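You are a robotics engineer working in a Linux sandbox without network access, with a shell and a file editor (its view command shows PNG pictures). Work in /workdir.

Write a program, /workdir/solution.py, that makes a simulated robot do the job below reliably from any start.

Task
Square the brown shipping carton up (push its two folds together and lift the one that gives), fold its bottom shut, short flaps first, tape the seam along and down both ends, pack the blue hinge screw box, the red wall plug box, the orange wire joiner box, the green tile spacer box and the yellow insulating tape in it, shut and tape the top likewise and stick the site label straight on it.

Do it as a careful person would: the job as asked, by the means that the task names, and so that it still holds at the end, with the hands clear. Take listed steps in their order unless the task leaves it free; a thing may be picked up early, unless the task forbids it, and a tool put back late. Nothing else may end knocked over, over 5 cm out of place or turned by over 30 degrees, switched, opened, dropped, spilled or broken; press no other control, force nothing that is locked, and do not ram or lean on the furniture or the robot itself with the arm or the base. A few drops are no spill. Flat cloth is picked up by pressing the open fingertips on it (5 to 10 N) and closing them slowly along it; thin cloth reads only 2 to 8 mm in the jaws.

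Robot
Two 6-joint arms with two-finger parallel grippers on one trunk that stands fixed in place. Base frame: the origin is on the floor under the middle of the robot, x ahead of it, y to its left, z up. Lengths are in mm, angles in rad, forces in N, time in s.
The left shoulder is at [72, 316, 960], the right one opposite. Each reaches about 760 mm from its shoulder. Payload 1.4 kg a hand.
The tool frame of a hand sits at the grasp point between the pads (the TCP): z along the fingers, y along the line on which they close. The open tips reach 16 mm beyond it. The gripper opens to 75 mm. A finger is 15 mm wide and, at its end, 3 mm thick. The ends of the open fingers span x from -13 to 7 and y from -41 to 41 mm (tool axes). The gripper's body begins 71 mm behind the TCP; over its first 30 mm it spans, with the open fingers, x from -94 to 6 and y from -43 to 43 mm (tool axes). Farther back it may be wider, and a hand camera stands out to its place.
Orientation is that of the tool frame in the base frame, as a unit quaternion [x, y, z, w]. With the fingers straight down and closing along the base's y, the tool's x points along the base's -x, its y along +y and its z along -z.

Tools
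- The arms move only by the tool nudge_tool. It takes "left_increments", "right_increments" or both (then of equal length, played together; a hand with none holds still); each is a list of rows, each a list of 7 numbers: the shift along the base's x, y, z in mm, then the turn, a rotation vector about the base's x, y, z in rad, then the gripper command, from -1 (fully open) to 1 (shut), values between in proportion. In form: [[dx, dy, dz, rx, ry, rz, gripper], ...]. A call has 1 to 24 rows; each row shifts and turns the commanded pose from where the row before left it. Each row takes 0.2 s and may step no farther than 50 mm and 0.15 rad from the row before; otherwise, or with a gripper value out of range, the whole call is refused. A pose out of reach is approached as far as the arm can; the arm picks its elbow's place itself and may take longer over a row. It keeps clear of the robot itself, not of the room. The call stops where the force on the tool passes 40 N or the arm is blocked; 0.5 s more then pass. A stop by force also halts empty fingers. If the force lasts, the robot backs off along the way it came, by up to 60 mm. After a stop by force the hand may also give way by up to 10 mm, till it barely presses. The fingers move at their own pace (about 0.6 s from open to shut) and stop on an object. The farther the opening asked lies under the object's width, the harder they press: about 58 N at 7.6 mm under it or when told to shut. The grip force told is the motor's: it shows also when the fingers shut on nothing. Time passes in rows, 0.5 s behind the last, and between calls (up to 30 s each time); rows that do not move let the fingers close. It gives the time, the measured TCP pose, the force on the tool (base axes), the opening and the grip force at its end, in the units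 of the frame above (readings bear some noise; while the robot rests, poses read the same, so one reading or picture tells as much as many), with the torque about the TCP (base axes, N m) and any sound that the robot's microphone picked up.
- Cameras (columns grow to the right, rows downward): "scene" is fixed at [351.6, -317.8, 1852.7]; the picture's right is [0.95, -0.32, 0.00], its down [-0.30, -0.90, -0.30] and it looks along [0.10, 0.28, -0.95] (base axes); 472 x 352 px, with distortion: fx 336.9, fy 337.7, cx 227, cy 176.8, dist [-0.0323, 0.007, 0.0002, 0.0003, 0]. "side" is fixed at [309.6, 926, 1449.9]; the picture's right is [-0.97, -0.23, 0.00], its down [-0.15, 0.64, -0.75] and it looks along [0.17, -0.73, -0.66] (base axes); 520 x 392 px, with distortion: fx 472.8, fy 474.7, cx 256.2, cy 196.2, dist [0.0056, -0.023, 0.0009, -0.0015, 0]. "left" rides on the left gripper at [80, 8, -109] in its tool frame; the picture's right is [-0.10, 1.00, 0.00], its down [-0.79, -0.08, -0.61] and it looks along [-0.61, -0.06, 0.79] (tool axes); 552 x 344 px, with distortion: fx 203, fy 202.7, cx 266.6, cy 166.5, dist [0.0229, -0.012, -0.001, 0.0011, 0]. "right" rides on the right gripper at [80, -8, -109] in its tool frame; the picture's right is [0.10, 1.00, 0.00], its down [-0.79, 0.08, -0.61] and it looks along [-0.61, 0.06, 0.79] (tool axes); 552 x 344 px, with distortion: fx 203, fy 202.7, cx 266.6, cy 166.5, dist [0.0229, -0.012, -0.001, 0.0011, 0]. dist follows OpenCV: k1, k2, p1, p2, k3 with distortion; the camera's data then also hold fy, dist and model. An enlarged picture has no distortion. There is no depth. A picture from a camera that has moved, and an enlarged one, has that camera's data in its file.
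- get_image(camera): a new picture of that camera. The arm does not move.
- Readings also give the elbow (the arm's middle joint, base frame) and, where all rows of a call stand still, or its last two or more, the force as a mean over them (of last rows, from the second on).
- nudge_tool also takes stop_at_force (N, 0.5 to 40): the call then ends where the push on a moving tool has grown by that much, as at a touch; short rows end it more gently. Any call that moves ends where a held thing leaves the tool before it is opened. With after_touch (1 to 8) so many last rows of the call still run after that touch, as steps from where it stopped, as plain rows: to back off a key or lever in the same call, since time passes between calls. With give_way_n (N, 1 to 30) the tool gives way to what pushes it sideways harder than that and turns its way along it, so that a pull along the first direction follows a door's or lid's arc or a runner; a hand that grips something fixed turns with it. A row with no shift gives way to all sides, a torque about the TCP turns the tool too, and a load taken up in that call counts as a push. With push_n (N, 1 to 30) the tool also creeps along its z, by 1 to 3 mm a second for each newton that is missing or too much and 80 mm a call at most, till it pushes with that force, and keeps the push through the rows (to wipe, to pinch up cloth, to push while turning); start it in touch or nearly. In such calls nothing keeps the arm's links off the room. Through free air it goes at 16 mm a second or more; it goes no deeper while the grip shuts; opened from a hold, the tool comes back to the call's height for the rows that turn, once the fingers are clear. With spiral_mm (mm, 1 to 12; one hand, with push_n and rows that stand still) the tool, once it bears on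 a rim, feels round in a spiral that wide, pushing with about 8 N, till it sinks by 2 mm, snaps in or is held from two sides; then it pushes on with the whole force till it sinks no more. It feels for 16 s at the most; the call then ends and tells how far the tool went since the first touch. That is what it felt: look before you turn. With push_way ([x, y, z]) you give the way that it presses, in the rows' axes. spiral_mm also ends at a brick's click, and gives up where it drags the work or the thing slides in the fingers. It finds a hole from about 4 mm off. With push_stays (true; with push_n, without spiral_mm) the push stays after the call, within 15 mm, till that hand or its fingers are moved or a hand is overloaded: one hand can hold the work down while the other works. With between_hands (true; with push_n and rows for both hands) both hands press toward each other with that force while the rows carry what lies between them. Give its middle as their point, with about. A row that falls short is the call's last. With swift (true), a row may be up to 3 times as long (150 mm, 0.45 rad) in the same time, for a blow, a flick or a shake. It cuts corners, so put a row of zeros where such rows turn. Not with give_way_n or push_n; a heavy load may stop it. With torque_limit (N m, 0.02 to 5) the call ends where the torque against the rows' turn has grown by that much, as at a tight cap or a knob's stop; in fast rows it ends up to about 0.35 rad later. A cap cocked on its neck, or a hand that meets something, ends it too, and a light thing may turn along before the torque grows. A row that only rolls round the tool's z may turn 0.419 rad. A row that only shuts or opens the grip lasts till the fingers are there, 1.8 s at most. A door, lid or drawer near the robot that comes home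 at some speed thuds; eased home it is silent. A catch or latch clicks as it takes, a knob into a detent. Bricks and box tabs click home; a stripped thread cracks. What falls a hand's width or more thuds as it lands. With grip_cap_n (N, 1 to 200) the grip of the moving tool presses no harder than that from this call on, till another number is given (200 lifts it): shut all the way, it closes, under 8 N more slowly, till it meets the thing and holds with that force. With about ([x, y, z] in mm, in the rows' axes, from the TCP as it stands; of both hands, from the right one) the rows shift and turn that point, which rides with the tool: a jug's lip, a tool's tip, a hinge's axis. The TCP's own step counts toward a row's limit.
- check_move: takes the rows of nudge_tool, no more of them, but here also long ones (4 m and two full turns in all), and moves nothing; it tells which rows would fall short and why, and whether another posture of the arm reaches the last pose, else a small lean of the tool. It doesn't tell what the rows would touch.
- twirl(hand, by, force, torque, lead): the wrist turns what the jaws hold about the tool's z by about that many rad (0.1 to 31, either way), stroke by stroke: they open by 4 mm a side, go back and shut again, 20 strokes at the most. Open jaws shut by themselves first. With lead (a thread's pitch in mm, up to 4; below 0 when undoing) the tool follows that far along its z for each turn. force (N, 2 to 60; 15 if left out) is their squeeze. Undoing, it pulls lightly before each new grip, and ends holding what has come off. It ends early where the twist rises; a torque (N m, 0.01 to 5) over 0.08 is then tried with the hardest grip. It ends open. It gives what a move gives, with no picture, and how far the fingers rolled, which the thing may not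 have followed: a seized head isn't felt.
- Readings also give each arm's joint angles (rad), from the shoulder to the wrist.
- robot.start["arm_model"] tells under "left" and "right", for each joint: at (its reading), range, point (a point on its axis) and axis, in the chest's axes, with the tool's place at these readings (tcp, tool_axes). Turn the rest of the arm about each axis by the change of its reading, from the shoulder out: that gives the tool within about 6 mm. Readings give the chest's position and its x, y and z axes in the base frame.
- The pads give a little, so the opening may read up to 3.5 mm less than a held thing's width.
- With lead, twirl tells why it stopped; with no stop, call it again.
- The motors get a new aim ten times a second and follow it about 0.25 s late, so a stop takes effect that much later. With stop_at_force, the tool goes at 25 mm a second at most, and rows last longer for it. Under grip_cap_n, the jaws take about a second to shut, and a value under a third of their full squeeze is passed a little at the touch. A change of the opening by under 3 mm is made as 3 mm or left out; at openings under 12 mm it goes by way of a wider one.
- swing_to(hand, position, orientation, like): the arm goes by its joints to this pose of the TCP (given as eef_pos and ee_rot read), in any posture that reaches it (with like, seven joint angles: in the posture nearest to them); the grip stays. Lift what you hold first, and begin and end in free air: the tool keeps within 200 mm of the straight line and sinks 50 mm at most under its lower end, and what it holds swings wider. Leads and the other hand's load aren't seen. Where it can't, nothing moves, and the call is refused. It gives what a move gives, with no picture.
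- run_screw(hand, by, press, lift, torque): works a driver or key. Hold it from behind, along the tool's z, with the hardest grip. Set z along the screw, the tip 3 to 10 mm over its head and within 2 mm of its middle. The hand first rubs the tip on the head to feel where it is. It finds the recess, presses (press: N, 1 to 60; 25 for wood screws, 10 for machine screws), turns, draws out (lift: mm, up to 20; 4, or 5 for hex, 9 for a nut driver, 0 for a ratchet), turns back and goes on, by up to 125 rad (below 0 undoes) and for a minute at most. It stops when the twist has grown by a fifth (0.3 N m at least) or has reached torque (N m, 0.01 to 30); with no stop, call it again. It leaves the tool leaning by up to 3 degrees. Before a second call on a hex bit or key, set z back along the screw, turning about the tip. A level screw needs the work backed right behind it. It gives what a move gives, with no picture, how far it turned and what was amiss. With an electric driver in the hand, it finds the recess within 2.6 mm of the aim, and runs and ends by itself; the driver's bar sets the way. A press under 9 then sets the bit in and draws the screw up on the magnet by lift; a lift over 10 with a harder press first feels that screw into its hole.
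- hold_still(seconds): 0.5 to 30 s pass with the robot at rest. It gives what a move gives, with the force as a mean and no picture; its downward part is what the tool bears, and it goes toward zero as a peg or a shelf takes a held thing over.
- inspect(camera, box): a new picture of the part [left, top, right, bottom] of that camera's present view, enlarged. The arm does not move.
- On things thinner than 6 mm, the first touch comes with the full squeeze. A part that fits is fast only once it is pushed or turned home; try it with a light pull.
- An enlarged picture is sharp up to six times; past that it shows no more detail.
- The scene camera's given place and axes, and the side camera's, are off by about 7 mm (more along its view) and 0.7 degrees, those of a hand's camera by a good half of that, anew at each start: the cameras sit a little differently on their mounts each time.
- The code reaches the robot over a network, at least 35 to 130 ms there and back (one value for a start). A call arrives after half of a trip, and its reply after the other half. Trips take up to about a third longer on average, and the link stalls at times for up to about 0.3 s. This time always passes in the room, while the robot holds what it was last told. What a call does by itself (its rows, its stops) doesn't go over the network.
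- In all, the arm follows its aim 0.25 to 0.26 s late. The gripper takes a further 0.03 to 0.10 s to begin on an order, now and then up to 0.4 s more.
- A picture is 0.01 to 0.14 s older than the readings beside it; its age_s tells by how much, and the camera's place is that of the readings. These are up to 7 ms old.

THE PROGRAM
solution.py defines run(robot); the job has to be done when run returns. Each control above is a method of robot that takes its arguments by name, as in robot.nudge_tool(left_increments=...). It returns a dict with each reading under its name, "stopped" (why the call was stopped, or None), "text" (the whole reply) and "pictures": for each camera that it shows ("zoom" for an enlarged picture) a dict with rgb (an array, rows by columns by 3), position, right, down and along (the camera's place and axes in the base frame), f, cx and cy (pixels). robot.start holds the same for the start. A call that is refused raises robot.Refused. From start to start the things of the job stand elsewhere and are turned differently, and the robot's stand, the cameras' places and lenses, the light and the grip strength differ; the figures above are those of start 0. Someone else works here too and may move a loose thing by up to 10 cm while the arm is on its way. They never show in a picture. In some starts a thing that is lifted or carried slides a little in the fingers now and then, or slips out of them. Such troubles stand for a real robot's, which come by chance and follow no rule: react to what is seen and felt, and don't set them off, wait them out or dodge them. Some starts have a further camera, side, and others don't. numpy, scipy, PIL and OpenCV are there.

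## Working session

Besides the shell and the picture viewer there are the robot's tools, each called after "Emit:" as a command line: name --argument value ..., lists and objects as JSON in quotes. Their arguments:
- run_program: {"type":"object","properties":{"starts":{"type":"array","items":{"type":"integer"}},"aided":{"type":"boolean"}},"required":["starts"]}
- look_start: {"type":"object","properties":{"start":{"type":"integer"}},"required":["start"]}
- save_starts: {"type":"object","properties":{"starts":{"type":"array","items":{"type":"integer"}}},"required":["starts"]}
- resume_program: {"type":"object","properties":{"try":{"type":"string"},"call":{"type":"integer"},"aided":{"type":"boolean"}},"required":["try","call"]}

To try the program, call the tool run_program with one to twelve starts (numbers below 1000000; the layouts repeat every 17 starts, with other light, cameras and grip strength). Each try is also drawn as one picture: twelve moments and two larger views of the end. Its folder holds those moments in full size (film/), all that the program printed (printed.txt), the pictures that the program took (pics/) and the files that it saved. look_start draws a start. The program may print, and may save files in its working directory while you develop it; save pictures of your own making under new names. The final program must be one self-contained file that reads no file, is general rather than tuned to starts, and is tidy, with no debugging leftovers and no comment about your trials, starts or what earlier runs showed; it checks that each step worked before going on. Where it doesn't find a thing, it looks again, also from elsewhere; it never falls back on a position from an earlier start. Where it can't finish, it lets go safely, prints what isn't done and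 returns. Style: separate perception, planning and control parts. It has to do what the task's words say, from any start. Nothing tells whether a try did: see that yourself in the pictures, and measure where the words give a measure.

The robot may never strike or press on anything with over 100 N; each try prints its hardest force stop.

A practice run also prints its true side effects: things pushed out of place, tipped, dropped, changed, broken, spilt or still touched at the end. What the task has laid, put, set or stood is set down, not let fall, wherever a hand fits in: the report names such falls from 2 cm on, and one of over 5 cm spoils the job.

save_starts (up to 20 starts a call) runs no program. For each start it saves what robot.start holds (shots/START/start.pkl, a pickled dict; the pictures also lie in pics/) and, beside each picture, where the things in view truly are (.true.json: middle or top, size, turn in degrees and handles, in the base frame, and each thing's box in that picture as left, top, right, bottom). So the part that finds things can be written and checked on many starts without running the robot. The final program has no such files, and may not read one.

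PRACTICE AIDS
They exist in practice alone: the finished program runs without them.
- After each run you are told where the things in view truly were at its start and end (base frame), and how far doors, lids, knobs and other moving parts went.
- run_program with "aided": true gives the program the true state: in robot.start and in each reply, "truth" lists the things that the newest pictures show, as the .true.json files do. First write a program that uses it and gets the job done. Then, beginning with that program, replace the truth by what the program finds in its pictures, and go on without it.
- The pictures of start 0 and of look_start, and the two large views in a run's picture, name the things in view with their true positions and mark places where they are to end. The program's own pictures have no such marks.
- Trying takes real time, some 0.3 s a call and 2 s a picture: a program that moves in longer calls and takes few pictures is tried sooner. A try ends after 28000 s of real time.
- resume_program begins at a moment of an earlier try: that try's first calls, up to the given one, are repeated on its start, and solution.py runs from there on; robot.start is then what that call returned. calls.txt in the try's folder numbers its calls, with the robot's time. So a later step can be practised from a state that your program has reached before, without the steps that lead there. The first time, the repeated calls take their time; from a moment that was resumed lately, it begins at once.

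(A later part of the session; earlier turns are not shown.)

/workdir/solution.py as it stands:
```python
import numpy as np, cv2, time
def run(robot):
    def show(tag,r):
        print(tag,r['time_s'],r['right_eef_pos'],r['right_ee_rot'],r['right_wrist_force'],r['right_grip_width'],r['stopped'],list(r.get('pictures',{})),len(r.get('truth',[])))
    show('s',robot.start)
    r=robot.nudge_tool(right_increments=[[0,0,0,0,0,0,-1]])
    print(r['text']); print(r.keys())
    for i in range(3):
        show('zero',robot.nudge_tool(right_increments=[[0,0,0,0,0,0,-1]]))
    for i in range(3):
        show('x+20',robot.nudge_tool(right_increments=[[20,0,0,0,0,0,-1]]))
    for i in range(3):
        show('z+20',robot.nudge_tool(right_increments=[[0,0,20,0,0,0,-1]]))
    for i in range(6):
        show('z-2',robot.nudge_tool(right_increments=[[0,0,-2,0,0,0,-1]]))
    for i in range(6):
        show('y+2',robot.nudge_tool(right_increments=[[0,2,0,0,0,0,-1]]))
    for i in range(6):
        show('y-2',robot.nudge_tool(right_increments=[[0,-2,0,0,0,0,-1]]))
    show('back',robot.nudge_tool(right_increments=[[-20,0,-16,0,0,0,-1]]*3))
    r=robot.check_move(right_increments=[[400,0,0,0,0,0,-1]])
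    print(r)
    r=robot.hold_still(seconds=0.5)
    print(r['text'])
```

Emit:
run_program --starts '[8]' --aided true

```text
start 8: the program ran to its end; ended at 27 s after 31 calls; force stops 0; side effects: none; picture: runs/003_start8/film.png
truly, at the start (base frame, mm): brown shipping carton middle [470.0, 0.0, 742.0], turned -90.0 degrees; blue hinge screw box middle [334.0, 324.0, 759.0], turned 128.0 degrees; brown shipping carton inside top [425.0, 0.0, 828.0], turned -90.0 degrees; red wall plug box middle [338.0, 191.0, 760.0], turned 36.0 degrees; orange wire joiner box middle [647.0, 234.0, 758.0], turned 154.0 degrees; green tile spacer box middle [455.0, 246.0, 757.0], turned -9.0 degrees; yellow insulating tape middle [480.0, 332.0, 749.0], turned 23.0 degrees; site label middle [390.0, -515.0, 815.0], turned -90.0 degrees; brown shipping carton back bottom flap middle [376.0, -170.0, 752.0], turned to 0.0 degrees (shut 90.0, open 0.0); brown shipping carton front bottom flap middle [376.0, 0.0, 742.0], turned to 0.0 degrees (shut 90.0, open 0.0); brown shipping carton back wall middle [470.0, -170.0, 752.0], turned to 178.0 degrees (shut 90.0, open 0.0); brown shipping carton left bottom flap middle [380.0, 35.0, 749.0], turned to 0.0 degrees (shut 90.0, open 0.0); brown shipping carton left wall middle [470.0, 35.0, 749.0], turned to 2.0 degrees (shut 90.0, open 0.0); brown shipping carton back top flap middle [564.0, -170.0, 752.0], turned to 0.0 degrees (shut 90.0, open 0.0); brown shipping carton right top flap middle [560.0, -205.0, 745.0], turned to -0.0 degrees (shut 90.0, open 0.0); brown shipping carton left top flap middle [560.0, 35.0, 749.0], turned to 0.0 degrees (shut 90.0, open 0.0)
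truly, at the end (base frame, mm): brown shipping carton middle [470.0, 0.0, 742.0], turned -90.0 degrees; blue hinge screw box middle [334.0, 324.0, 759.0], turned 128.0 degrees; brown shipping carton inside top [425.0, 0.0, 828.0], turned -90.0 degrees; red wall plug box middle [338.0, 191.0, 760.0], turned 36.0 degrees; orange wire joiner box middle [647.0, 234.0, 758.0], turned 154.0 degrees; green tile spacer box middle [455.0, 246.0, 757.0], turned -9.0 degrees; yellow insulating tape middle [480.0, 332.0, 749.0], turned 23.0 degrees; site label middle [390.0, -515.0, 815.0], turned -90.0 degrees; brown shipping carton back bottom flap middle [376.0, -170.0, 752.0], turned to 0.0 degrees (shut 90.0, open 0.0); brown shipping carton front bottom flap middle [376.0, 0.0, 742.0], turned to 0.0 degrees (shut 90.0, open 0.0); brown shipping carton back wall middle [470.0, -170.0, 752.0], turned to 178.0 degrees (shut 90.0, open 0.0); brown shipping carton left bottom flap middle [380.0, 35.0, 749.0], turned to 0.0 degrees (shut 90.0, open 0.0); brown shipping carton left wall middle [470.0, 35.0, 749.0], turned to 2.0 degrees (shut 90.0, open 0.0); brown shipping carton back top flap middle [564.0, -170.0, 752.0], turned to 0.0 degrees (shut 90.0, open 0.0); brown shipping carton right top flap middle [560.0, -205.0, 745.0], turned to -0.0 degrees (shut 90.0, open 0.0); brown shipping carton front top flap middle [564.0, 0.0, 742.0], turned to 0.0 degrees (shut 90.0, open 0.0)
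truly, parts that move: brown shipping carton back bottom flap turns from 90 (shut) to 0 (open) degrees: 0 at the start, 0 to 0 on the way, 0 at the end; brown shipping carton front bottom flap turns from 90 (shut) to 0 (open) degrees: 0 at the start, 0 to 0 on the way, 0 at the end; brown shipping carton back wall turns from 90 (shut) to 0 (open) degrees: 178 at the start, 178 to 178 on the way, 178 at the end; brown shipping carton left bottom flap turns from 90 (shut) to 0 (open) degrees: 0 at the start, 0 to 0 on the way, 0 at the end; brown shipping carton left wall turns from 90 (shut) to 0 (open) degrees: 2 at the start, 2 to 2 on the way, 2 at the end; brown shipping carton back top flap turns from 90 (shut) to 0 (open) degrees: 0 at the start, 0 to 0 on the way, 0 at the end; brown shipping carton right top flap turns from 90 (shut) to 0 (open) degrees: -0 at the start, -0 to -0 on the way, -0 at the end; brown shipping carton left top flap turns from 90 (shut) to 0 (open) degrees: 0 at the start, 0 to 0 on the way, 0 at the end
-170.0, 752.0], 'handles': [[341.0, -209.0, 752.0]], 'moves': 'turns', 'axis': [0.0, -1.0, 0.0], 'pivot': [419.0, -170.0, 752.0], 'now': 0.0, 'shut_open': [90.0, 0.0]}, {'name': 'brown shipping carton front bottom flap', 'centre': [376.0, 0.0, 742.0], 'handles': [[341.0, 39.0, 742.0]], 'moves': 'turns', 'axis': [0.0, 1.0, 0.0], 'pivot': [419.0, 0.0, 742.0], 'now': 0.0, 'shut_open': [90.0, 0.0]}, {'name': 'brown shipping carton back wall', 'centre': [470.0, -170.0, 752.0], 'moves': 'turns', 'axis': [-1.0, 0.0, 0.0], 'pivot': [470.0, -290.0, 750.0], 'now': 178.0, 'shut_open': [90.0, 0.0]}, {'name': 'brown shipping carton left bottom flap', 'centre': [380.0, 35.0, 749.0], 'handles': [[345.0, 8.0, 750.0]], 'moves': 'turns', 'axis': [0.0, -1.0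, 0.03], 'pivot': [423.0, 35.0, 749.0], 'now': 0.0, 'shut_open': [90.0, 0.0]}, {'name': 'brown shipping carton left wall', 'centre': [470.0, 35.0, 749.0], 'moves': 'turns', 'axis': [-1.0, 0.0, 0.0], 'pivot': [470.0, -50.0, 750.0], 'now': 2.0, 'shut_open': [90.0, 0.0]}, {'name': 'brown shipping carton back top flap', 'centre': [564.0, -170.0, 752.0], 'handles': [[599.0, -170.0, 752.0]], 'moves': 'turns', 'axis': [0.0, 1.0, 0.0], 'pivot': [521.0, -170.0, 752.0], 'now': 0.0, 'shut_open': [90.0, 0.0]}, {'name': 'brown shipping carton right top flap', 'centre': [560.0, -205.0, 745.0], 'handles': [[595.0, -205.0, 745.0]], 'moves': 'turns', 'axis': [0.0, -1.0, 0.03], 'pivot': [517.0, -205.0, 745.0], 'now': -0.0, 'shut_open': [90.0, 0.0]}, {'name': 'brown shipping carton front top flap', 'centre': [564.0, 0.0, 742.0], 'handles': [[599.0, 0.0, 742.0]], 'moves': 'turns', 'axis': [0.0, -1.0, 0.0], 'pivot': [521.0, 0.0, 742.0], 'now': 0.0, 'shut_open': [90.0, 0.0]}], 'pictures': {}}
time_s: 26.6
left_eef_pos: [339.4, 200.8, 958.5]
left_ee_rot: [0.0, 1.0, -0.002, 0.0]
left_wrist_force: [-0.1, -0.1, 0.4]
left_mean force: [0.11, 0.09, 0.02]
left_torque: [-0.01, 0.02, 0.01]
left_grip_width: 75.0
left_grip_force: 0.1
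left_joint angles: [0.295, 0.253, 0.0, 1.625, 1.262, 1.566, 0.295]
left_elbow: [142.0, 274.9, 1216.2]
right_eef_pos: [313.6, -112.4, 937.1]
right_ee_rot: [-0.001, 1.0, 0.003, 0.0]
right_wrist_force: [1.3, 0.4, 1.0]
right_mean force: [1.41, 0.54, 0.51]
right_torque: [0.0, 0.01, 0.02]
right_grip_width: 75.0
right_grip_force: 0.1
right_joint angles: [0.56, 0.312, 0.0, 1.634, 1.194, 1.566, 0.559]
right_elbow: [146.0, -246.1, 1210.9]
chest position: [0.1, -0.0, 960.1]
chest axes: [[1.0, 0.0, 0.0], [0.0, 1.0, 0.0], [0.0, 0.0, 1.0]]
```

```bash
ls /workdir/runs/*/pics | tail -20
```

```text
005_zoom.json
005_zoom.png
006_zoom.json
006_zoom.png
007_zoom.json
007_zoom.png
008_zoom.json
008_zoom.png
009_side.json
009_side.png

/workdir/runs/003_start8/pics:
000_left.json
000_left.png
000_right.json
000_right.png
000_scene.json
000_scene.png
000_side.json
000_side.png
```

```bash
cd /workdir; cut -c1-420 runs/003_start8/printed.txt | grep -v "^left_\|^right_\|^chest" | head -50
```

```text
s 0.0 [313.8, -112.8, 958.5] [-0.001, 1.0, 0.004, 0.001] [-0.4, 0.9, -0.8] 75.0 None ['scene', 'right', 'left', 'side'] 16
time_s: 0.8
right joints allow a turn about the tool's z of: [1.396, -2.793]
dict_keys(['stopped', 'text', 'time_s', 'left_eef_pos', 'left_ee_rot', 'left_wrist_force', 'left_mean force', 'left_torque', 'left_grip_width', 'left_grip_force', 'left_joint angles', 'left_elbow', 'right_eef_pos', 'right_ee_rot', 'right_wrist_force', 'right_mean force', 'right_torque', 'right_grip_width', 'right_grip_force', 'right_joint angles', 'right_elbow', "right joints allow a turn about the tool's z of", 'che
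zero 1.7 [313.8, -112.8, 958.5] [-0.001, 1.0, 0.004, 0.001] [0.1, 0.0, 0.4] 75.0 None [] 16
zero 2.5 [313.8, -112.8, 958.5] [-0.001, 1.0, 0.004, 0.001] [0.3, 0.2, 0.3] 75.0 None [] 16
zero 3.4 [313.8, -112.8, 958.5] [-0.001, 1.0, 0.004, 0.001] [1.0, 0.5, 0.6] 75.0 None [] 16
x+20 4.3 [334.1, -112.5, 958.7] [0.0, 1.0, 0.004, 0.003] [-3.3, -1.4, -1.1] 75.0 None [] 16
x+20 5.1 [353.0, -112.0, 959.3] [-0.001, 1.0, 0.004, 0.003] [-2.8, -1.8, -1.1] 75.0 None [] 16
x+20 6.0 [373.7, -112.7, 958.9] [0.0, 1.0, 0.004, 0.003] [-4.0, -1.3, -0.9] 75.0 None [] 16
z+20 6.8 [373.5, -112.8, 978.6] [0.0, 1.0, 0.004, 0.003] [-2.8, -1.3, -1.5] 75.0 None [] 16
z+20 7.7 [374.4, -112.5, 998.3] [-0.001, 1.0, 0.004, 0.003] [-0.8, -0.8, -1.2] 75.0 None [] 16
z+20 8.5 [374.6, -112.0, 999.9] [-0.001, 1.0, 0.004, 0.004] [-0.9, -1.2, -0.5] 75.0 None [] 16
z-2 9.4 [374.4, -112.5, 998.6] [-0.001, 1.0, 0.004, 0.003] [2.2, 0.8, 0.5] 75.0 None [] 16
z-2 10.3 [373.3, -112.9, 993.3] [-0.001, 1.0, 0.002, 0.0] [2.7, 1.3, 1.9] 75.0 None [] 16
z-2 11.2 [373.5, -112.0, 991.6] [-0.002, 1.0, 0.003, 0.0] [2.1, 1.1, 0.3] 75.0 None [] 16
z-2 12.0 [373.3, -112.4, 990.1] [-0.002, 1.0, 0.002, 0.0] [2.0, 1.7, 0.3] 75.0 None [] 16
z-2 12.9 [373.5, -112.1, 988.1] [-0.002, 1.0, 0.002, 0.0] [0.5, 0.7, 0.9] 75.0 None [] 16
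z-2 13.7 [373.1, -112.3, 986.1] [-0.001, 1.0, 0.002, -0.001] [1.3, 0.8, 0.1] 75.0 None [] 16
y+2 14.6 [372.6, -111.7, 985.7] [-0.001, 1.0, 0.002, 0.0] [2.3, 1.2, 0.7] 75.0 None [] 16
y+2 15.4 [372.0, -110.4, 985.5] [-0.001, 1.0, 0.002, -0.001] [-0.8, -0.4, -1.4] 75.0 None [] 16
y+2 16.3 [373.4, -108.7, 987.9] [-0.001, 1.0, 0.004, 0.003] [-0.3, -0.5, -1.1] 75.0 None [] 16
y+2 17.2 [373.0, -106.8, 987.8] [-0.001, 1.0, 0.004, 0.004] [-0.9, -0.8, 0.0] 75.0 None [] 16
y+2 18.0 [372.6, -104.6, 987.5] [-0.001, 1.0, 0.004, 0.004] [-1.3, -1.0, -0.6] 75.0 None [] 16
y+2 18.9 [373.5, -102.0, 987.8] [-0.001, 1.0, 0.004, 0.004] [-1.6, -1.4, -0.4] 75.0 None [] 16
y-2 19.7 [374.0, -102.2, 987.8] [0.0, 1.0, 0.005, 0.005] [0.2, -0.4, -0.3] 75.0 None [] 16
y-2 20.6 [373.5, -103.7, 987.0] [0.001, 1.0, 0.003, 0.003] [0.0, -0.2, 0.4] 75.0 None [] 16
y-2 21.5 [373.5, -105.6, 986.0] [0.0, 1.0, 0.003, 0.001] [0.9, 0.7, 1.1] 75.0 None [] 16
y-2 22.3 [372.6, -108.5, 985.4] [0.0, 1.0, 0.002, 0.0] [2.2, 2.1, 0.7] 75.0 None [] 16
y-2 23.2 [372.5, -110.3, 984.8] [0.0, 1.0, 0.002, -0.001] [1.9, 1.2, 1.3] 75.0 None [] 16
y-2 24.1 [373.2, -111.7, 984.8] [0.0, 1.0, 0.002, -0.001] [2.0, 2.1, 0.3] 75.0 None [] 16
back 25.3 [313.8, -112.2, 937.3] [0.0, 1.0, 0.003, 0.001] [2.2, 0.5, 0.1] 75.0 None [] 16
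{'stopped': None, 'text': 'right hand would fall short: row 1 (row 1: joint 4 at its end (1 is at the shoulder); short by 261.0 mm and 0.0 rad; no clear posture reaches the last pose from here)', 'right hand would fall short': 'row 1 (row 1: joint 4 at its end (1 is at the shoulder); short by 261.0 mm and 0.0 rad; no clear posture reaches the last pose from here)', 'truth': [{'name': 'brown shipping carton', 'centre'
time_s: 26.6
```

```bash
cd /workdir; python3 - <<'E'
import pickle,numpy as np
from scipy.spatial.transform import Rotation as Rot
np.set_printoptions(precision=3,suppress=True)
for s in [0,3,8]:
  d=pickle.load(open(f'shots/{s}/start.pkl','rb'))
  for h in ['left','right']:
    m=d['arm_model'][h]
    P=np.array(m['point']);A=np.array(m['axis']);at=np.array(m['at'])
    # bring to reference config: q1=0,q2=0,q4=pi/2,q5=0,q6=pi/2,q7=0
    q=np.array([0,0,0,np.pi/2,0,np.pi/2,0])
    R=np.eye(3);t=np.zeros(3);out=[]
    for i in range(7):
        p=R@P[i]+t;a=R@A[i];out.append((p,a))
        if i==2: continue
        Q=Rot.from_rotvec(a/np.linalg.norm(a)*(q[i]-at[i])).as_matrix()
        R=Q@R;t=Q@(t-p)+p
    print(s,h,[ (list(np.round(p,1)),list(np.round(a,3))) for p,a in out].__repr__().replace('np.float64',''),R@np.array(m['tcp'])+t,(R@np.array(m['tool_axes']).T).T.round(3).tolist())
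E
```

```text
0 left [([(60.0), (300.0), (-40.9)], [(0.0), (0.0), (-1.0)]), ([(80.0), (299.9), (0.0)], [(-0.0), (1.0), (0.0)]), ([(80.0), (299.9), (0.0)], [(0.0), (0.0), (0.0)]), ([(80.0), (300.0), (264.0)], [(-0.0), (1.0), (0.0)]), ([(325.0), (299.9), (324.0)], [(-0.0), (1.0), (-0.0)]), ([(399.0), (300.0), (363.5)], [(0.0), (0.0), (1.0)]), ([(434.3), (300.0), (324.0)], [(-1.0), (-0.0), (0.0)])] [565.279 300.03  279.897] [[-0.0, 0.0, -1.0], [-0.0, 1.0, 0.0], [1.0, 0.0, -0.0]]
0 right [([(60.0), (-300.0), (-40.9)], [(0.0), (0.0), (1.0)]), ([(80.0), (-300.0), (0.0)], [(0.0), (1.0), (0.0)]), ([(80.0), (-300.0), (-0.0)], [(0.0), (0.0), (0.0)]), ([(80.0), (-300.0), (263.9)], [(0.0), (1.0), (0.0)]), ([(325.0), (-300.0), (324.0)], [(0.0), (1.0), (-0.0)]), ([(399.0), (-300.0), (363.4)], [(0.0), (-0.0), (-1.0)]), ([(434.3), (-300.0), (324.0)], [(1.0), (-0.0), (0.0)])] [ 565.374 -300.047  280.   ] [[0.0, -0.0, -1.0], [0.0, 1.0, -0.0], [1.0, -0.0, 0.0]]
3 left [([(60.0), (300.0), (-40.9)], [(0.0), (0.0), (-1.0)]), ([(80.0), (299.9), (0.0)], [(-0.0), (1.0), (0.0)]), ([(80.0), (299.9), (0.0)], [(0.0), (0.0), (0.0)]), ([(80.0), (299.9), (264.0)], [(-0.0), (1.0), (0.0)]), ([(325.0), (300.0), (324.0)], [(-0.0), (1.0), (0.0)]), ([(399.0), (300.0), (363.5)], [(-0.0), (-0.0), (1.0)]), ([(434.3), (300.0), (324.0)], [(-1.0), (-0.0), (-0.0)])] [565.264 300.089 280.076] [[0.0, -0.0, -1.0], [-0.0, 1.0, -0.0], [1.0, 0.0, 0.0]]
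3 right [([(60.0), (-300.0), (-40.9)], [(0.0), (0.0), (1.0)]), ([(80.0), (-300.0), (0.0)], [(-0.0), (1.0), (0.0)]), ([(80.0), (-300.0), (-0.0)], [(0.0), (0.0), (0.0)]), ([(80.0), (-300.0), (264.0)], [(-0.0), (1.0), (-0.0)]), ([(325.0), (-299.9), (324.0)], [(-0.0), (1.0), (0.0)]), ([(399.0), (-300.0), (363.5)], [(-0.0), (-0.0), (-1.0)]), ([(434.3), (-300.1), (324.0)], [(1.0), (-0.0), (-0.0)])] [ 565.373 -300.022  280.025] [[-0.0, 0.0, -1.0], [0.0, 1.0, 0.0], [1.0, -0.0, -0.0]]
8 left [([(60.0), (300.0), (-40.9)], [(0.0), (0.0), (-1.0)]), ([(80.0), (299.9), (0.0)], [(-0.0), (1.0), (0.0)]), ([(80.0), (299.9), (0.0)], [(0.0), (0.0), (0.0)]), ([(80.0), (300.0), (264.0)], [(-0.0), (1.0), (0.0)]), ([(325.0), (300.0), (324.0)], [(-0.0), (1.0), (-0.0)]), ([(399.0), (300.0), (363.6)], [(-0.0), (-0.0), (1.0)]), ([(434.3), (300.0), (324.0)], [(-1.0), (-0.0), (-0.0)])] [565.245 300.03  280.041] [[0.0, -0.0, -1.0], [-0.0, 1.0, -0.0], [1.0, 0.0, 0.0]]
8 right [([(60.0), (-300.0), (-40.9)], [(0.0), (0.0), (1.0)]), ([(79.9), (-300.0), (-0.0)], [(-0.0), (1.0), (0.0)]), ([(79.9), (-300.0), (-0.0)], [(0.0), (0.0), (0.0)]), ([(80.0), (-300.0), (264.1)], [(-0.0), (1.0), (-0.0)]), ([(325.0), (-300.0), (324.0)], [(-0.0), (1.0), (0.0)]), ([(399.0), (-300.0), (363.5)], [(-0.0), (-0.0), (-1.0)]), ([(434.3), (-300.0), (324.0)], [(1.0), (0.0), (-0.0)])] [ 565.313 -299.978  280.042] [[-0.0, -0.0, -1.0], [-0.0, 1.0, -0.0], [1.0, 0.0, -0.0]]
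```

```bash
cd /workdir; python3 - <<'E'
import pickle,cv2,numpy as np,json
ims=[]
for s in range(17):
    d=pickle.load(open(f'shots/{s}/start.pkl','rb'))
    p=d['pictures']['side']
    print(s,p['position'],p['rgb'].shape,p['f'],d['pictures']['left']['rgb'].shape,d['pictures']['left']['f'])
    im=cv2.resize(p['rgb'][...,::-1],(400,300))
    cv2.putText(im,str(s),(5,20),0,0.7,(0,255,255),2)
    ims.append(im)
ims+= [ims[0]*0]*(20-len(ims))
cv2.imwrite('v/all_side.png',np.vstack([np.hstack(ims[i*5:i*5+5]) for i in range(4)]))
E
```

```text
0 [ 309.6  926.  1449.9] (392, 520, 3) 472.8 (344, 552, 3) 203.0
1 [ 290.3 -754.1 1566.1] (392, 520, 3) 374.4 (344, 552, 3) 203.0
2 [  54.2 -748.9 1505.1] (392, 520, 3) 396.4 (344, 552, 3) 203.0
3 [1047.8  485.  1445.5] (392, 520, 3) 407.2 (344, 552, 3) 203.0
4 [ 301.  -630.8 1673.7] (392, 520, 3) 338.6 (344, 552, 3) 203.0
5 [-336.8  738.  1841.2] (392, 520, 3) 528.5 (344, 552, 3) 203.0
6 [ 149.6  782.8 1991.9] (392, 520, 3) 528.5 (344, 552, 3) 203.0
7 [1035.5   70.2 1679.9] (392, 520, 3) 419.4 (344, 552, 3) 203.0
8 [1195.8 -269.9 1500.8] (392, 520, 3) 482.3 (344, 552, 3) 203.0
9 [  95.8 -962.9 1864.8] (392, 520, 3) 517.9 (344, 552, 3) 203.0
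10 [ 751.1  545.1 1585. ] (392, 520, 3) 432.5 (344, 552, 3) 203.0
11 [-410.7 1626.2 2206.3] (392, 520, 3) 528.5 (344, 552, 3) 203.0
12 [1074.4  -94.5 1628.6] (392, 520, 3) 391.9 (344, 552, 3) 203.0
13 [  63.1 -839.  1439.7] (392, 520, 3) 445.2 (344, 552, 3) 203.0
14 [  59.2 -803.8 1492.5] (392, 520, 3) 457.3 (344, 552, 3) 203.0
15 [ 950.4  527.4 1409.2] (392, 520, 3) 444.6 (344, 552, 3) 203.0
16 [ 341.4 -743.7 1574.3] (392, 520, 3) 365.4 (344, 552, 3) 203.0
```

View /workdir/v/all_side.png

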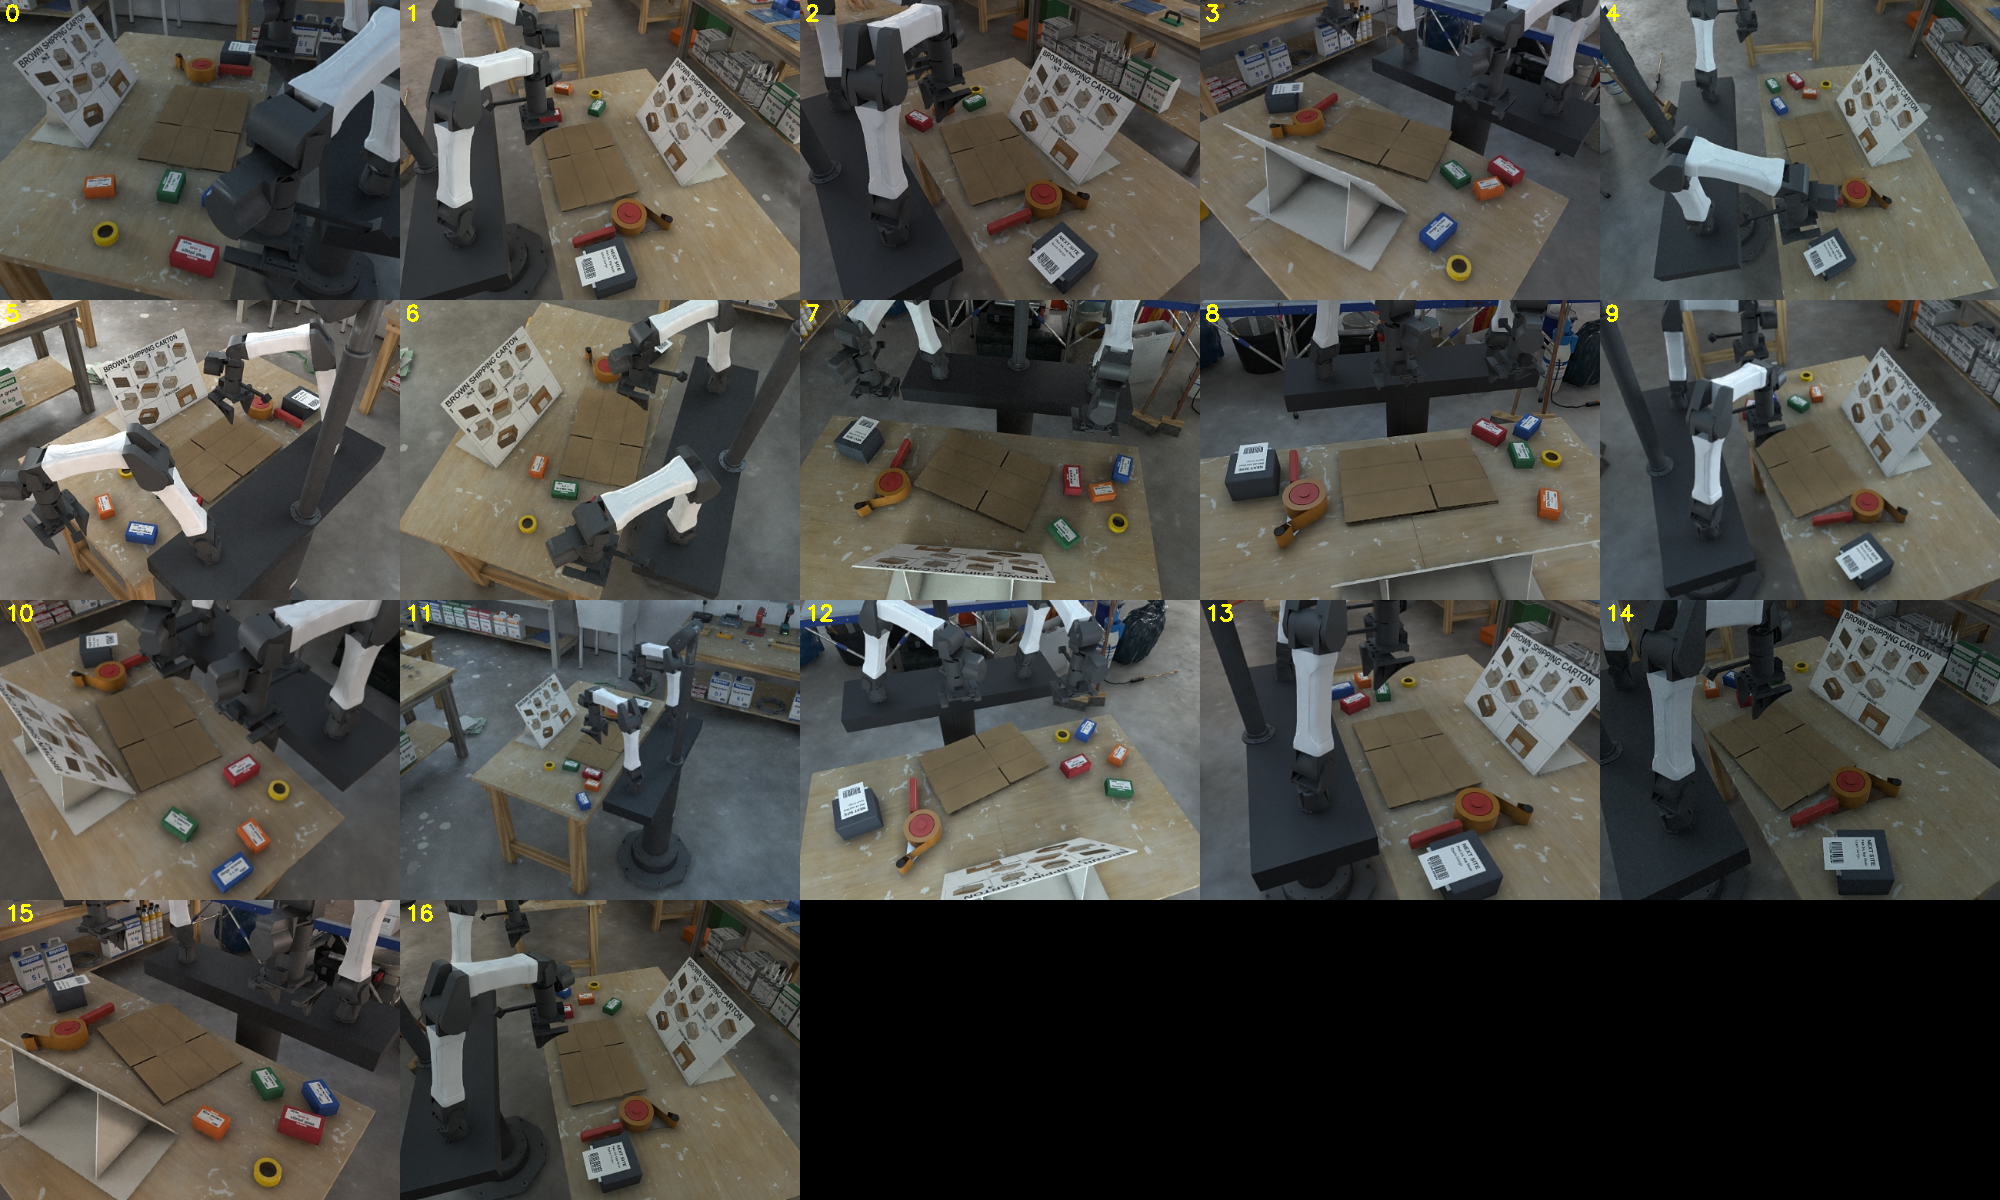

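```bash
mkdir -p /workdir/src /workdir/exp; cd /workdir; cat > src/a_geom.py <<'E'
import math
import numpy as np
import cv2
from scipy.optimize import least_squares
from scipy.spatial.transform import Rotation

# ======================================================================================
# Geometry
# ======================================================================================
X, Y, Z = np.eye(3)
rad, deg = math.radians, math.degrees


def vec(*v):
    return np.array(v, float)


def unit(v):
    v = np.asarray(v, float)
    return v / max(np.linalg.norm(v), 1e-12)


def norm(v):
    return float(np.linalg.norm(v))


def wrap(a, period=2 * math.pi):
    return (a + period / 2) % period - period / 2


def rot(axis, angle):
    return cv2.Rodrigues(unit(axis) * angle)[0]


def exp_rot(rv):
    return cv2.Rodrigues(np.array(rv, float))[0]


def log_rot(R):
    return Rotation.from_matrix(R).as_rotvec()


class Pose:
    """A rigid frame: position p (mm) and axes R (columns)."""

    def __init__(self, p=(0, 0, 0), R=None):
        self.p = np.array(p, float)
        self.R = np.eye(3) if R is None else np.array(R, float)

    def __mul__(self, other):
        if isinstance(other, Pose):
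            return Pose(self.p + self.R @ other.p, self.R @ other.R)
        return np.asarray(other, float) @ self.R.T + self.p

    def inv(self):
        return Pose(-self.R.T @ self.p, self.R.T)

    def moved(self, d):
        return Pose(self.p + d, self.R)

    def turned(self, R, about):
        return Pose(about + R @ (self.p - about), R @ self.R)

    def blend(self, other, t):
        return Pose(self.p + t * (other.p - self.p), exp_rot(t * log_rot(other.R @ self.R.T)) @ self.R)

    def angle_to(self, other):
        return norm(log_rot(other.R @ self.R.T))

    @property
    def yaw(self):
        return math.atan2(self.R[1, 0], self.R[0, 0])


def flat_pose(x, y, z, yaw):
    return Pose((x, y, z), rot(Z, yaw))


def tool_axes(along, camera_side):
    """Tool axes with the fingers pointing `along` and the hand camera toward `camera_side`."""
    z = unit(along)
    x = unit(np.asarray(camera_side, float) - z * np.dot(camera_side, z))
    return np.column_stack([x, np.cross(z, x), z])


# ======================================================================================
# Arm kinematics (six joints: yaw, three pitches, wrist yaw, roll)
# ======================================================================================
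SIDE = {'left': 1.0, 'right': -1.0}
HANDS = ('left', 'right')
JOINT_LOW = vec(-2.58309, -1.53589, 0.03491, -1.53589, 0.03491, -2.05949)
JOINT_HIGH = vec(3.01942, 2.05949, 3.05433, 1.53589, 3.10669, 2.05949)
UPPER_ARM, FOREARM, FOREARM_BEND = 264.0, math.hypot(245, 60), math.atan2(60, 245)
WRIST_LINK, TCP_FROM_WRIST = 74.0, vec(44.0, 0, 166.3)
TOOL_AT_ZERO = np.array([[0., 0, 1], [0, 1, 0], [-1, 0, 0]])


def arm_base(hand):
    return vec(60, 300 * SIDE[hand], 960)


def arm_frames(hand, q):
    """Shoulder, elbow, wrist-pitch and wrist-centre points, and the tool pose, at joints q."""
    s = SIDE[hand]
    R = rot(Z, -s * q[0])
    shoulder = arm_base(hand) + R @ vec(20, 0, 0)
    R = R @ rot(Y, q[1])
    elbow = shoulder + R @ vec(0, 0, UPPER_ARM)
    R = R @ rot(Y, q[2] - math.pi / 2)
    pitch = elbow + R @ vec(245, 0, 60)
    R = R @ rot(Y, q[3])
    wrist = pitch + R @ vec(WRIST_LINK, 0, 0)
    R = R @ rot(Z, s * (q[4] - math.pi / 2)) @ rot(X, -s * q[5]) @ TOOL_AT_ZERO
    return shoulder, elbow, pitch, wrist, Pose(wrist + R @ TCP_FROM_WRIST, R)


def solve_arm(hand, pose):
    """Joint angles for a tool pose, and the margin to the nearest joint end (negative: out of reach)."""
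    s = SIDE[hand]
    w = pose.p - pose.R @ TCP_FROM_WRIST - arm_base(hand)
    yaw = math.atan2(w[1], w[0])
    cy, sy = math.cos(yaw), math.sin(yaw)
    M = np.array([[cy, sy, 0], [-sy, cy, 0], [0, 0, 1]]) @ pose.R @ TOOL_AT_ZERO.T
    swing = math.asin(max(-1.0, min(1.0, M[1, 0])))
    pitch = math.atan2(-M[2, 0], M[0, 0])
    roll = math.atan2(-M[1, 2], M[1, 1])
    r = math.hypot(w[0], w[1]) - 20 - WRIST_LINK * math.cos(pitch)
    h = w[2] + WRIST_LINK * math.sin(pitch)
    c = (r * r + h * h - UPPER_ARM ** 2 - FOREARM ** 2) / (2 * UPPER_ARM * FOREARM)
    bend = math.acos(max(-1.0, min(1.0, c)))
    shoulder = math.atan2(r, h) - math.atan2(FOREARM * math.sin(bend), UPPER_ARM + FOREARM * math.cos(bend))
    elbow = bend + FOREARM_BEND
    q = vec(-s * yaw, shoulder, elbow, wrap(pitch - shoulder - elbow + math.pi / 2), math.pi / 2 + s * swing, -s * roll)
    margin = min(np.min(q - JOINT_LOW), np.min(JOINT_HIGH - q), bend - 0.12 if c < 1 else -0.12 - (c - 1))
    return q, float(margin)
E
cat > exp/t_ik.py <<'E'
exec(open('src/a_geom.py').read())
import pickle
np.set_printoptions(precision=3,suppress=True)
for s in [0,3,8,11]:
  d=pickle.load(open(f'shots/{s}/start.pkl','rb'))
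  for h in HANDS:
    q=np.delete(d[h+'_joint angles'],2)
    P=Pose(d[h+'_eef_pos'],Rotation.from_quat(d[h+'_ee_rot']).as_matrix())
    F=arm_frames(h,q)
    print(F[4].p-P.p,F[4].angle_to(P),F[1]-d[h+'_elbow'],solve_arm(h,P)[0]-q)
rng=np.random.default_rng(0)
for i in range(5):
    q=rng.uniform([-1,-.5,.5,-1.4,.3,-2],[1,1.5,2.5,1.4,2.8,2])
    for h in HANDS: print(solve_arm(h,arm_frames(h,q)[4])[0]-q,end=' ')
    print()
# workspace: allowed pitch (deg below horizontal) by radius and height
for z in range(1300,740,-50):
    row=[]
    for r in range(150,800,50):
        ok=[a for a in range(-30,150,3) if solve_arm('right',Pose((60+r,-300,z),rot(Y,rad(a))@TOOL_AT_ZERO))[1]>0.03]
        row.append('%4d..%-4d'%(ok[0],ok[-1]) if ok else '    --    ')
    print(z,''.join(row))
print('    ',''.join('%6d    '%r for r in range(150,800,50)))
E
python3 exp/t_ik.py
```

```text
[ 0.368 -0.247 -0.003] 0.0016964368666903264 [ 0.145  0.405 -0.324] [-0.001 -0.001  0.001 -0.001  0.001  0.   ]
[0.038 0.072 0.432] 0.001287085420027611 [-0.082  0.416 -0.039] [ 0.     0.     0.001 -0.001  0.001  0.   ]
[ 0.35  -0.238  0.321] 0.002811365130882354 [ 0.238 -0.231  0.023] [-0.     0.001  0.     0.001  0.001 -0.   ]
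[-0.332 -0.293 -0.069] 0.0024164388055585412 [ 0.11   0.3   -0.031] [ 0.001  0.001 -0.001  0.001 -0.001 -0.001]
[-0.101  0.127 -0.103] 0.0010601171782699996 [ 0.363  0.073 -0.604] [ 0.001  0.001 -0.002  0.001  0.001  0.001]
[ 0.006 -0.053 -0.295] 0.002518369991220974 [-0.148  0.417 -0.205] [-0.    -0.002  0.001 -0.002 -0.001 -0.   ]
[ 0.202 -0.395  0.016] 0.0021376393502926514 [ 0.504 -0.438 -0.267] [ 0.    -0.002  0.002 -0.001  0.002 -0.001]
[-0.42  -0.069 -0.013] 0.0018540715167277668 [ 0.057 -0.067 -0.145] [ 0.     0.    -0.001 -0.001 -0.001  0.   ]
[-0.  0.  0.  0.  0.  0.] [-0.  0.  0.  0.  0.  0.] 
[ 0. -0.  0.  0.  0.  0.] [ 0. -0.  0.  0.  0.  0.] 
[ 0. -0.  0. -0.  0. -0.] [ 0. -0.  0. -0.  0. -0.] 
[-0. -0.  0. -0.  0.  0.] [-0. -0.  0. -0.  0.  0.] 
[ 0.  0. -0.  0.  0.  0.] [ 0.  0. -0.  0.  0.  0.] 
1300   15..21   -30..27   -30..27   -30..30   -30..27   -30..24   -30..18   -30..15   -30..6    -30..0    -30..-12     --        --    
1250   15..30   -30..36   -30..39   -30..39   -30..39   -30..36   -30..30   -30..24   -30..18   -30..9    -30..0    -30..-15     --    
1200   15..39   -30..45   -30..48   -30..51   -30..48   -30..45   -30..39   -30..33   -30..27   -30..18   -30..9    -30..-6      --    
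1150   15..51   -12..57   -30..60   -30..60   -30..60   -30..57   -30..51   -30..42   -30..33   -30..27   -30..15   -30..3    -30..-18 
1100   15..63    -3..69   -21..69   -24..69   -24..69   -24..66   -24..60   -24..51   -27..42   -30..33   -30..24   -30..12   -30..-6  
1050   18..78     6..81    -9..84    -9..81   -18..78   -15..75   -18..69   -18..60   -21..51   -24..39   -30..30   -30..18   -30..3   
1000   27..96    15..96     3..96     0..93    -9..87    -9..81    -9..75   -12..66   -15..57   -21..45   -27..36   -30..24   -30..9   
950   33..117   21..114   15..108   12..102    0..96     0..90    -3..84    -6..72    -9..63   -15..51   -21..42   -30..27   -30..12  
900   39..138   30..126   27..120   21..111    9..105    6..96     3..90     0..78    -6..66    -9..57   -18..45   -30..33   -27..15  
850   48..147   45..138   39..129   27..120   15..111   12..102    9..93     6..81     0..69    -6..60   -15..48   -30..33   -21..15  
800   63..147   54..147   45..135   30..126   24..117   18..108   15..96     9..84     3..72    -3..60   -12..48   -30..36   -12..15  
750   72..147   60..147   48..138   36..129   30..120   24..111   18..99    12..87     6..75     0..63    -9..51   -21..36      --    
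        150       200       250       300       350       400       450       500       550       600       650       700       750    
```

```bash
cd /workdir; cat > src/b_arms.py <<'E'


# ======================================================================================
# Control: moving the arms
# ======================================================================================
OPEN, SHUT = -1.0, 1.0


def opening(mm):
    """Gripper command for an opening in mm."""
    return float(np.clip(1 - 2 * mm / 75.0, -1, 1))


class Arms:
    """Keeps track of the commanded poses and turns paths of poses into calls of nudge_tool."""

    def __init__(self, robot):
        self.robot = robot
        self.reply = robot.start
        self.aim = {h: self.read(h) for h in HANDS}
        self.grip = {h: opening(self.width(h)) for h in HANDS}

    def read(self, hand):
        r = self.reply
        return Pose(r[hand + '_eef_pos'], Rotation.from_quat(r[hand + '_ee_rot']).as_matrix())

    def width(self, hand):
        return self.reply[hand + '_grip_width']

    def force(self, hand):
        return np.array(self.reply.get(hand + '_mean force', self.reply[hand + '_wrist_force']), float)

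    def joints(self, hand):
        return np.delete(np.array(self.reply[hand + '_joint angles'], float), 2)

    def rest(self, seconds=0.5):
        self.reply = self.robot.hold_still(seconds=seconds)

    def play(self, paths, grips=None, **options):
        """Play one pose per row for each hand in `paths`; returns why it stopped, or None."""
        count = len(next(iter(paths.values())))
        for first in range(0, count, 24):
            rows = {}
            for hand, path in paths.items():
                rows[hand + '_increments'] = []
                for i in range(first, min(first + 24, count)):
                    if grips and hand in grips:
                        self.grip[hand] = grips[hand][i]
                    step = np.r_[path[i].p - self.aim[hand].p, log_rot(path[i].R @ self.aim[hand].R.T), self.grip[hand]]
                    rows[hand + '_increments'].append([round(float(v), 5) for v in step])
                    self.aim[hand] = path[i]
            self.reply = self.robot.nudge_tool(**rows, **options)
            short = [h for h in paths if h + ' hand fell short' in self.reply['text']]
            if self.reply['stopped'] or short:
                for hand in paths if self.reply['stopped'] else short:
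                    self.aim[hand] = self.read(hand)
                return self.reply['stopped'] or 'fell short'
        return None

    def move(self, left=None, right=None, step=30.0, turn=0.13, **options):
        """Go through poses on straight lines; with both hands, their poses are reached together."""
        goals = {h: g if isinstance(g, list) else [g] for h, g in (('left', left), ('right', right)) if g is not None}
        legs = max(len(g) for g in goals.values())
        paths = {h: [] for h in goals}
        at = {h: self.aim[h] for h in goals}
        for k in range(legs):
            to = {h: g[min(k, len(g) - 1)] for h, g in goals.items()}
            n = max(max(norm(to[h].p - at[h].p) / step, at[h].angle_to(to[h]) / turn) for h in goals)
            n = max(1, math.ceil(n - 1e-6))
            for h in goals:
                paths[h] += [at[h].blend(to[h], (i + 1) / n) for i in range(n)]
            at = to
        return self.play(paths, **options)

    def go(self, hand, goal, **options):
        return self.move(**{hand: goal}, **options)

    def set_grip(self, rows=1, cap=None, **grips):
        options = {} if cap is None else {'grip_cap_n': cap}
        return self.play({h: [self.aim[h]] * rows for h in grips}, {h: [g] * rows for h, g in grips.items()}, **options)
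E
cat > src/z_dev.py <<'E'


# ---- development helpers (never part of the final program) ----
import json, pickle, traceback
np.set_printoptions(precision=1, suppress=True, linewidth=200)
_LOG = open('log.txt', 'w')
def log(*a):
    print(*a, file=_LOG); _LOG.flush()

class Spy:
    """Wraps the robot, logging each call and keeping the newest truth."""
    def __init__(self, robot):
        self._r = robot; self.start = robot.start; self.Refused = robot.Refused
        self.n = 0; self.truth = {}; self.shots = 0; self.last = robot.start; self.hist = []
        self._take(robot.start)
    def _take(self, r):
        for t in r.get('truth', []):
            self.truth[t['name'].replace('brown shipping ', '')] = dict(t, n=self.n)
    def __getattr__(self, name):
        f = getattr(self._r, name)
        def call(**kw):
            r = f(**kw); self.n += 1; self._take(r)
            self.hist.append((self.n, name, kw, {k: v for k, v in r.items() if k != 'pictures'}))
            if 'left_eef_pos' in r:
                self.last = r
                extra = [l for l in r['text'].split('\n') if not l.startswith(('left_', 'right_', 'chest', 'time_s')) and 'joints allow' not in l]
                s = ''
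                for h in ('left', 'right'):
                    s += ' %s %s F%s w%.1f' % (h[0].upper(), np.array(r[h + '_eef_pos']), np.array(r.get(h + '_mean force', r[h + '_wrist_force'])), r[h + '_grip_width'])
                log('  #%d t%.0f %s%s' % (self.n, r['time_s'], name[:5], s), *extra)
            return r
        return call
    def dump(self):
        pickle.dump(self.hist, open('hist.pkl', 'wb'))
    def carton(self, tag=''):
        s = []
        for k, t in sorted(self.truth.items()):
            if t['n'] != self.n: continue
            if k == 'carton': s.insert(0, 'carton %s yaw %s tilt %s' % (t['centre'], t['yaw'], t['tilt']))
            elif 'now' in t: s.append('%s=%d' % (''.join(w[0] for w in k.split()[1:]), t['now']))
        log('CARTON', tag, ' '.join(s))
    def snap(self, name, cam='scene', at=None, size=500):
        """Picture of a camera; with `at`, enlarged round that point to show `size` mm."""
        if at is None:
            p = self.get_image(camera=cam)['pictures'][cam]
        else:
            c = self.start['pictures'][cam]; h, w = c['rgb'].shape[:2]
            d = np.array(at, float) - c['position']; z = d @ c['along']
            u = c['cx'] + c['f'] * (d @ c['right']) / z; v = c['cy'] + c['f'] * (d @ c['down']) / z
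            a = min(c['f'] * size / z / 2, w / 2 - 1); b = a * h / w
            u = np.clip(u, a, w - a); v = np.clip(v, b, h - b)
            p = self.inspect(camera=cam, box=[int(u - a), int(v - b), int(u + a), int(v + b)])['pictures']['zoom']
        self.shots += 1
        cv2.imwrite('s%03d_%s_%s.png' % (self.shots, name, cam), p['rgb'][..., ::-1])
        pickle.dump((p, {k: v for k, v in self.last.items() if k != 'pictures'}, dict(self.truth)), open('s%03d_%s_%s.pkl' % (self.shots, name, cam), 'wb'))
        return p

def dev_run(robot, body):
    spy = Spy(robot)
    try:
        body(spy)
    except Exception:
        log(traceback.format_exc()); print(traceback.format_exc()[-600:])
    spy.dump()
E
cat > mk.sh <<'E'
#!/bin/bash
# usage: mk.sh exp/file.py  -> solution.py = library + dev helpers + experiment
cd /workdir; cat src/[a-y]_*.py src/z_dev.py "$1" > solution.py
printf '\n\ndef run(robot):\n    dev_run(robot, body)\n' >> solution.py
python3 -m py_compile solution.py
E
chmod +x mk.sh
cat > sheet.py <<'E'
#!/usr/bin/env python3
# usage: sheet.py [run|-] [pattern] [cols] [width] -> v/a.png, contact sheet of the snaps of a run
import sys,glob,cv2,numpy as np,os,re
a=sys.argv[1:]+[None]*4
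runs=sorted(glob.glob('/workdir/runs/*'),key=lambda s:int(os.path.basename(s).split('_')[0]))
run=runs[-1] if a[0] in(None,'-') else [r for r in runs if int(os.path.basename(r).split('_')[0])==int(a[0])][0]
fs=[f for f in sorted(glob.glob(run+'/s[0-9]*.png')) if re.search(a[1] or '.',os.path.basename(f))]
cols=int(a[2] or 3); W=int(a[3] or 520); H=W*3//4
ims=[]
for f in fs:
    im=cv2.imread(f); k=min(W/im.shape[1],H/im.shape[0]); im=cv2.resize(im,None,fx=k,fy=k,interpolation=cv2.INTER_CUBIC if k>1 else cv2.INTER_AREA)
    g=min(2.0,230/np.percentile(im,99.5)); im=(255*np.clip(im*g/255,0,1)**0.8).astype(np.uint8)
    o=np.zeros((H,W,3),np.uint8); o[:im.shape[0],:im.shape[1]]=im[:H,:W]
    cv2.putText(o,os.path.basename(f)[1:-4],(4,14),0,0.5,(0,255,255),1); ims.append(o)
while len(ims)%cols: ims.append(ims[0]*0)
cv2.imwrite('/workdir/v/a.png',np.vstack([np.hstack(ims[i:i+cols]) for i in range(0,len(ims),cols)]))
print(run,len(fs))
E
chmod +x sheet.py
cat > lg <<'E'
#!/bin/bash
d=$(ls -d /workdir/runs/* | sort -V | tail -1); [ -n "$1" ] && [ "$1" != - ] && d=$(ls -d /workdir/runs/$(printf %03d $1)_*)
cat $d/log.txt | sed 's/  */ /g; s/\[ /[/g'
E
chmod +x lg
cat > exp/e1.py <<'E'
def body(r):
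    A=Arms(r)
    down=lambda yaw=0,pitch=90: rot(Z,rad(yaw))@rot(Y,rad(pitch))@TOOL_AT_ZERO
    # hand shapes as seen by the side camera (start 8: at 1196,-270,1500)
    A.move(left=Pose((400,150,1000),down(0,60)),right=Pose((450,-200,1000),down(60,45)))
    r.snap('hand','side',A.read('right').p+vec(0,-40,50),330)
    r.snap('hand','scene',A.read('right').p+vec(-30,-40,50),330)
    A.set_grip(right=SHUT,left=SHUT)
    A.move(right=Pose((500,-300,1050),rot(X,rad(90))@down(0,0)))
    r.snap('hand','scene',A.read('right').p+vec(-90,0,0),330)
    A.set_grip(right=OPEN)
    r.snap('hand','scene',A.read('right').p+vec(-90,0,0),330)
    A.move(right=Pose((500,-300,1050),down(0,0)))
    r.snap('hand','scene',A.read('right').p+vec(-90,0,0),330)
    A.set_grip(right=SHUT)
    r.snap('hand','scene',A.read('right').p+vec(-90,0,0),330)
    r.snap('hand','right')
    A.set_grip(right=OPEN)
    A.move(right=Pose((560,-400,900),down(0,60)))
    r.snap('gun','right')
    r.snap('gun','side',(620,-400,770),200)
    r.snap('gun','side',(520,-400,770),400)
    # press on the table
    A.set_grip(right=SHUT)
    A.move(right=[Pose((560,-540,900),down(0,65)),Pose((560,-540,775),down(0,65))])
    for k in range(12):
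        A.move(right=A.aim['right'].moved(vec(0,0,-4))); log('aim',A.aim['right'].p)
    for k in range(2):
        A.move(right=A.aim['right']); log('aim',A.aim['right'].p)
    for k in range(6):
        A.move(right=A.aim['right'].moved(vec(0,0,8))); log('aim',A.aim['right'].p)
    log(r.truth.keys())
E
./mk.sh exp/e1.py
```

```text
(no output)
```

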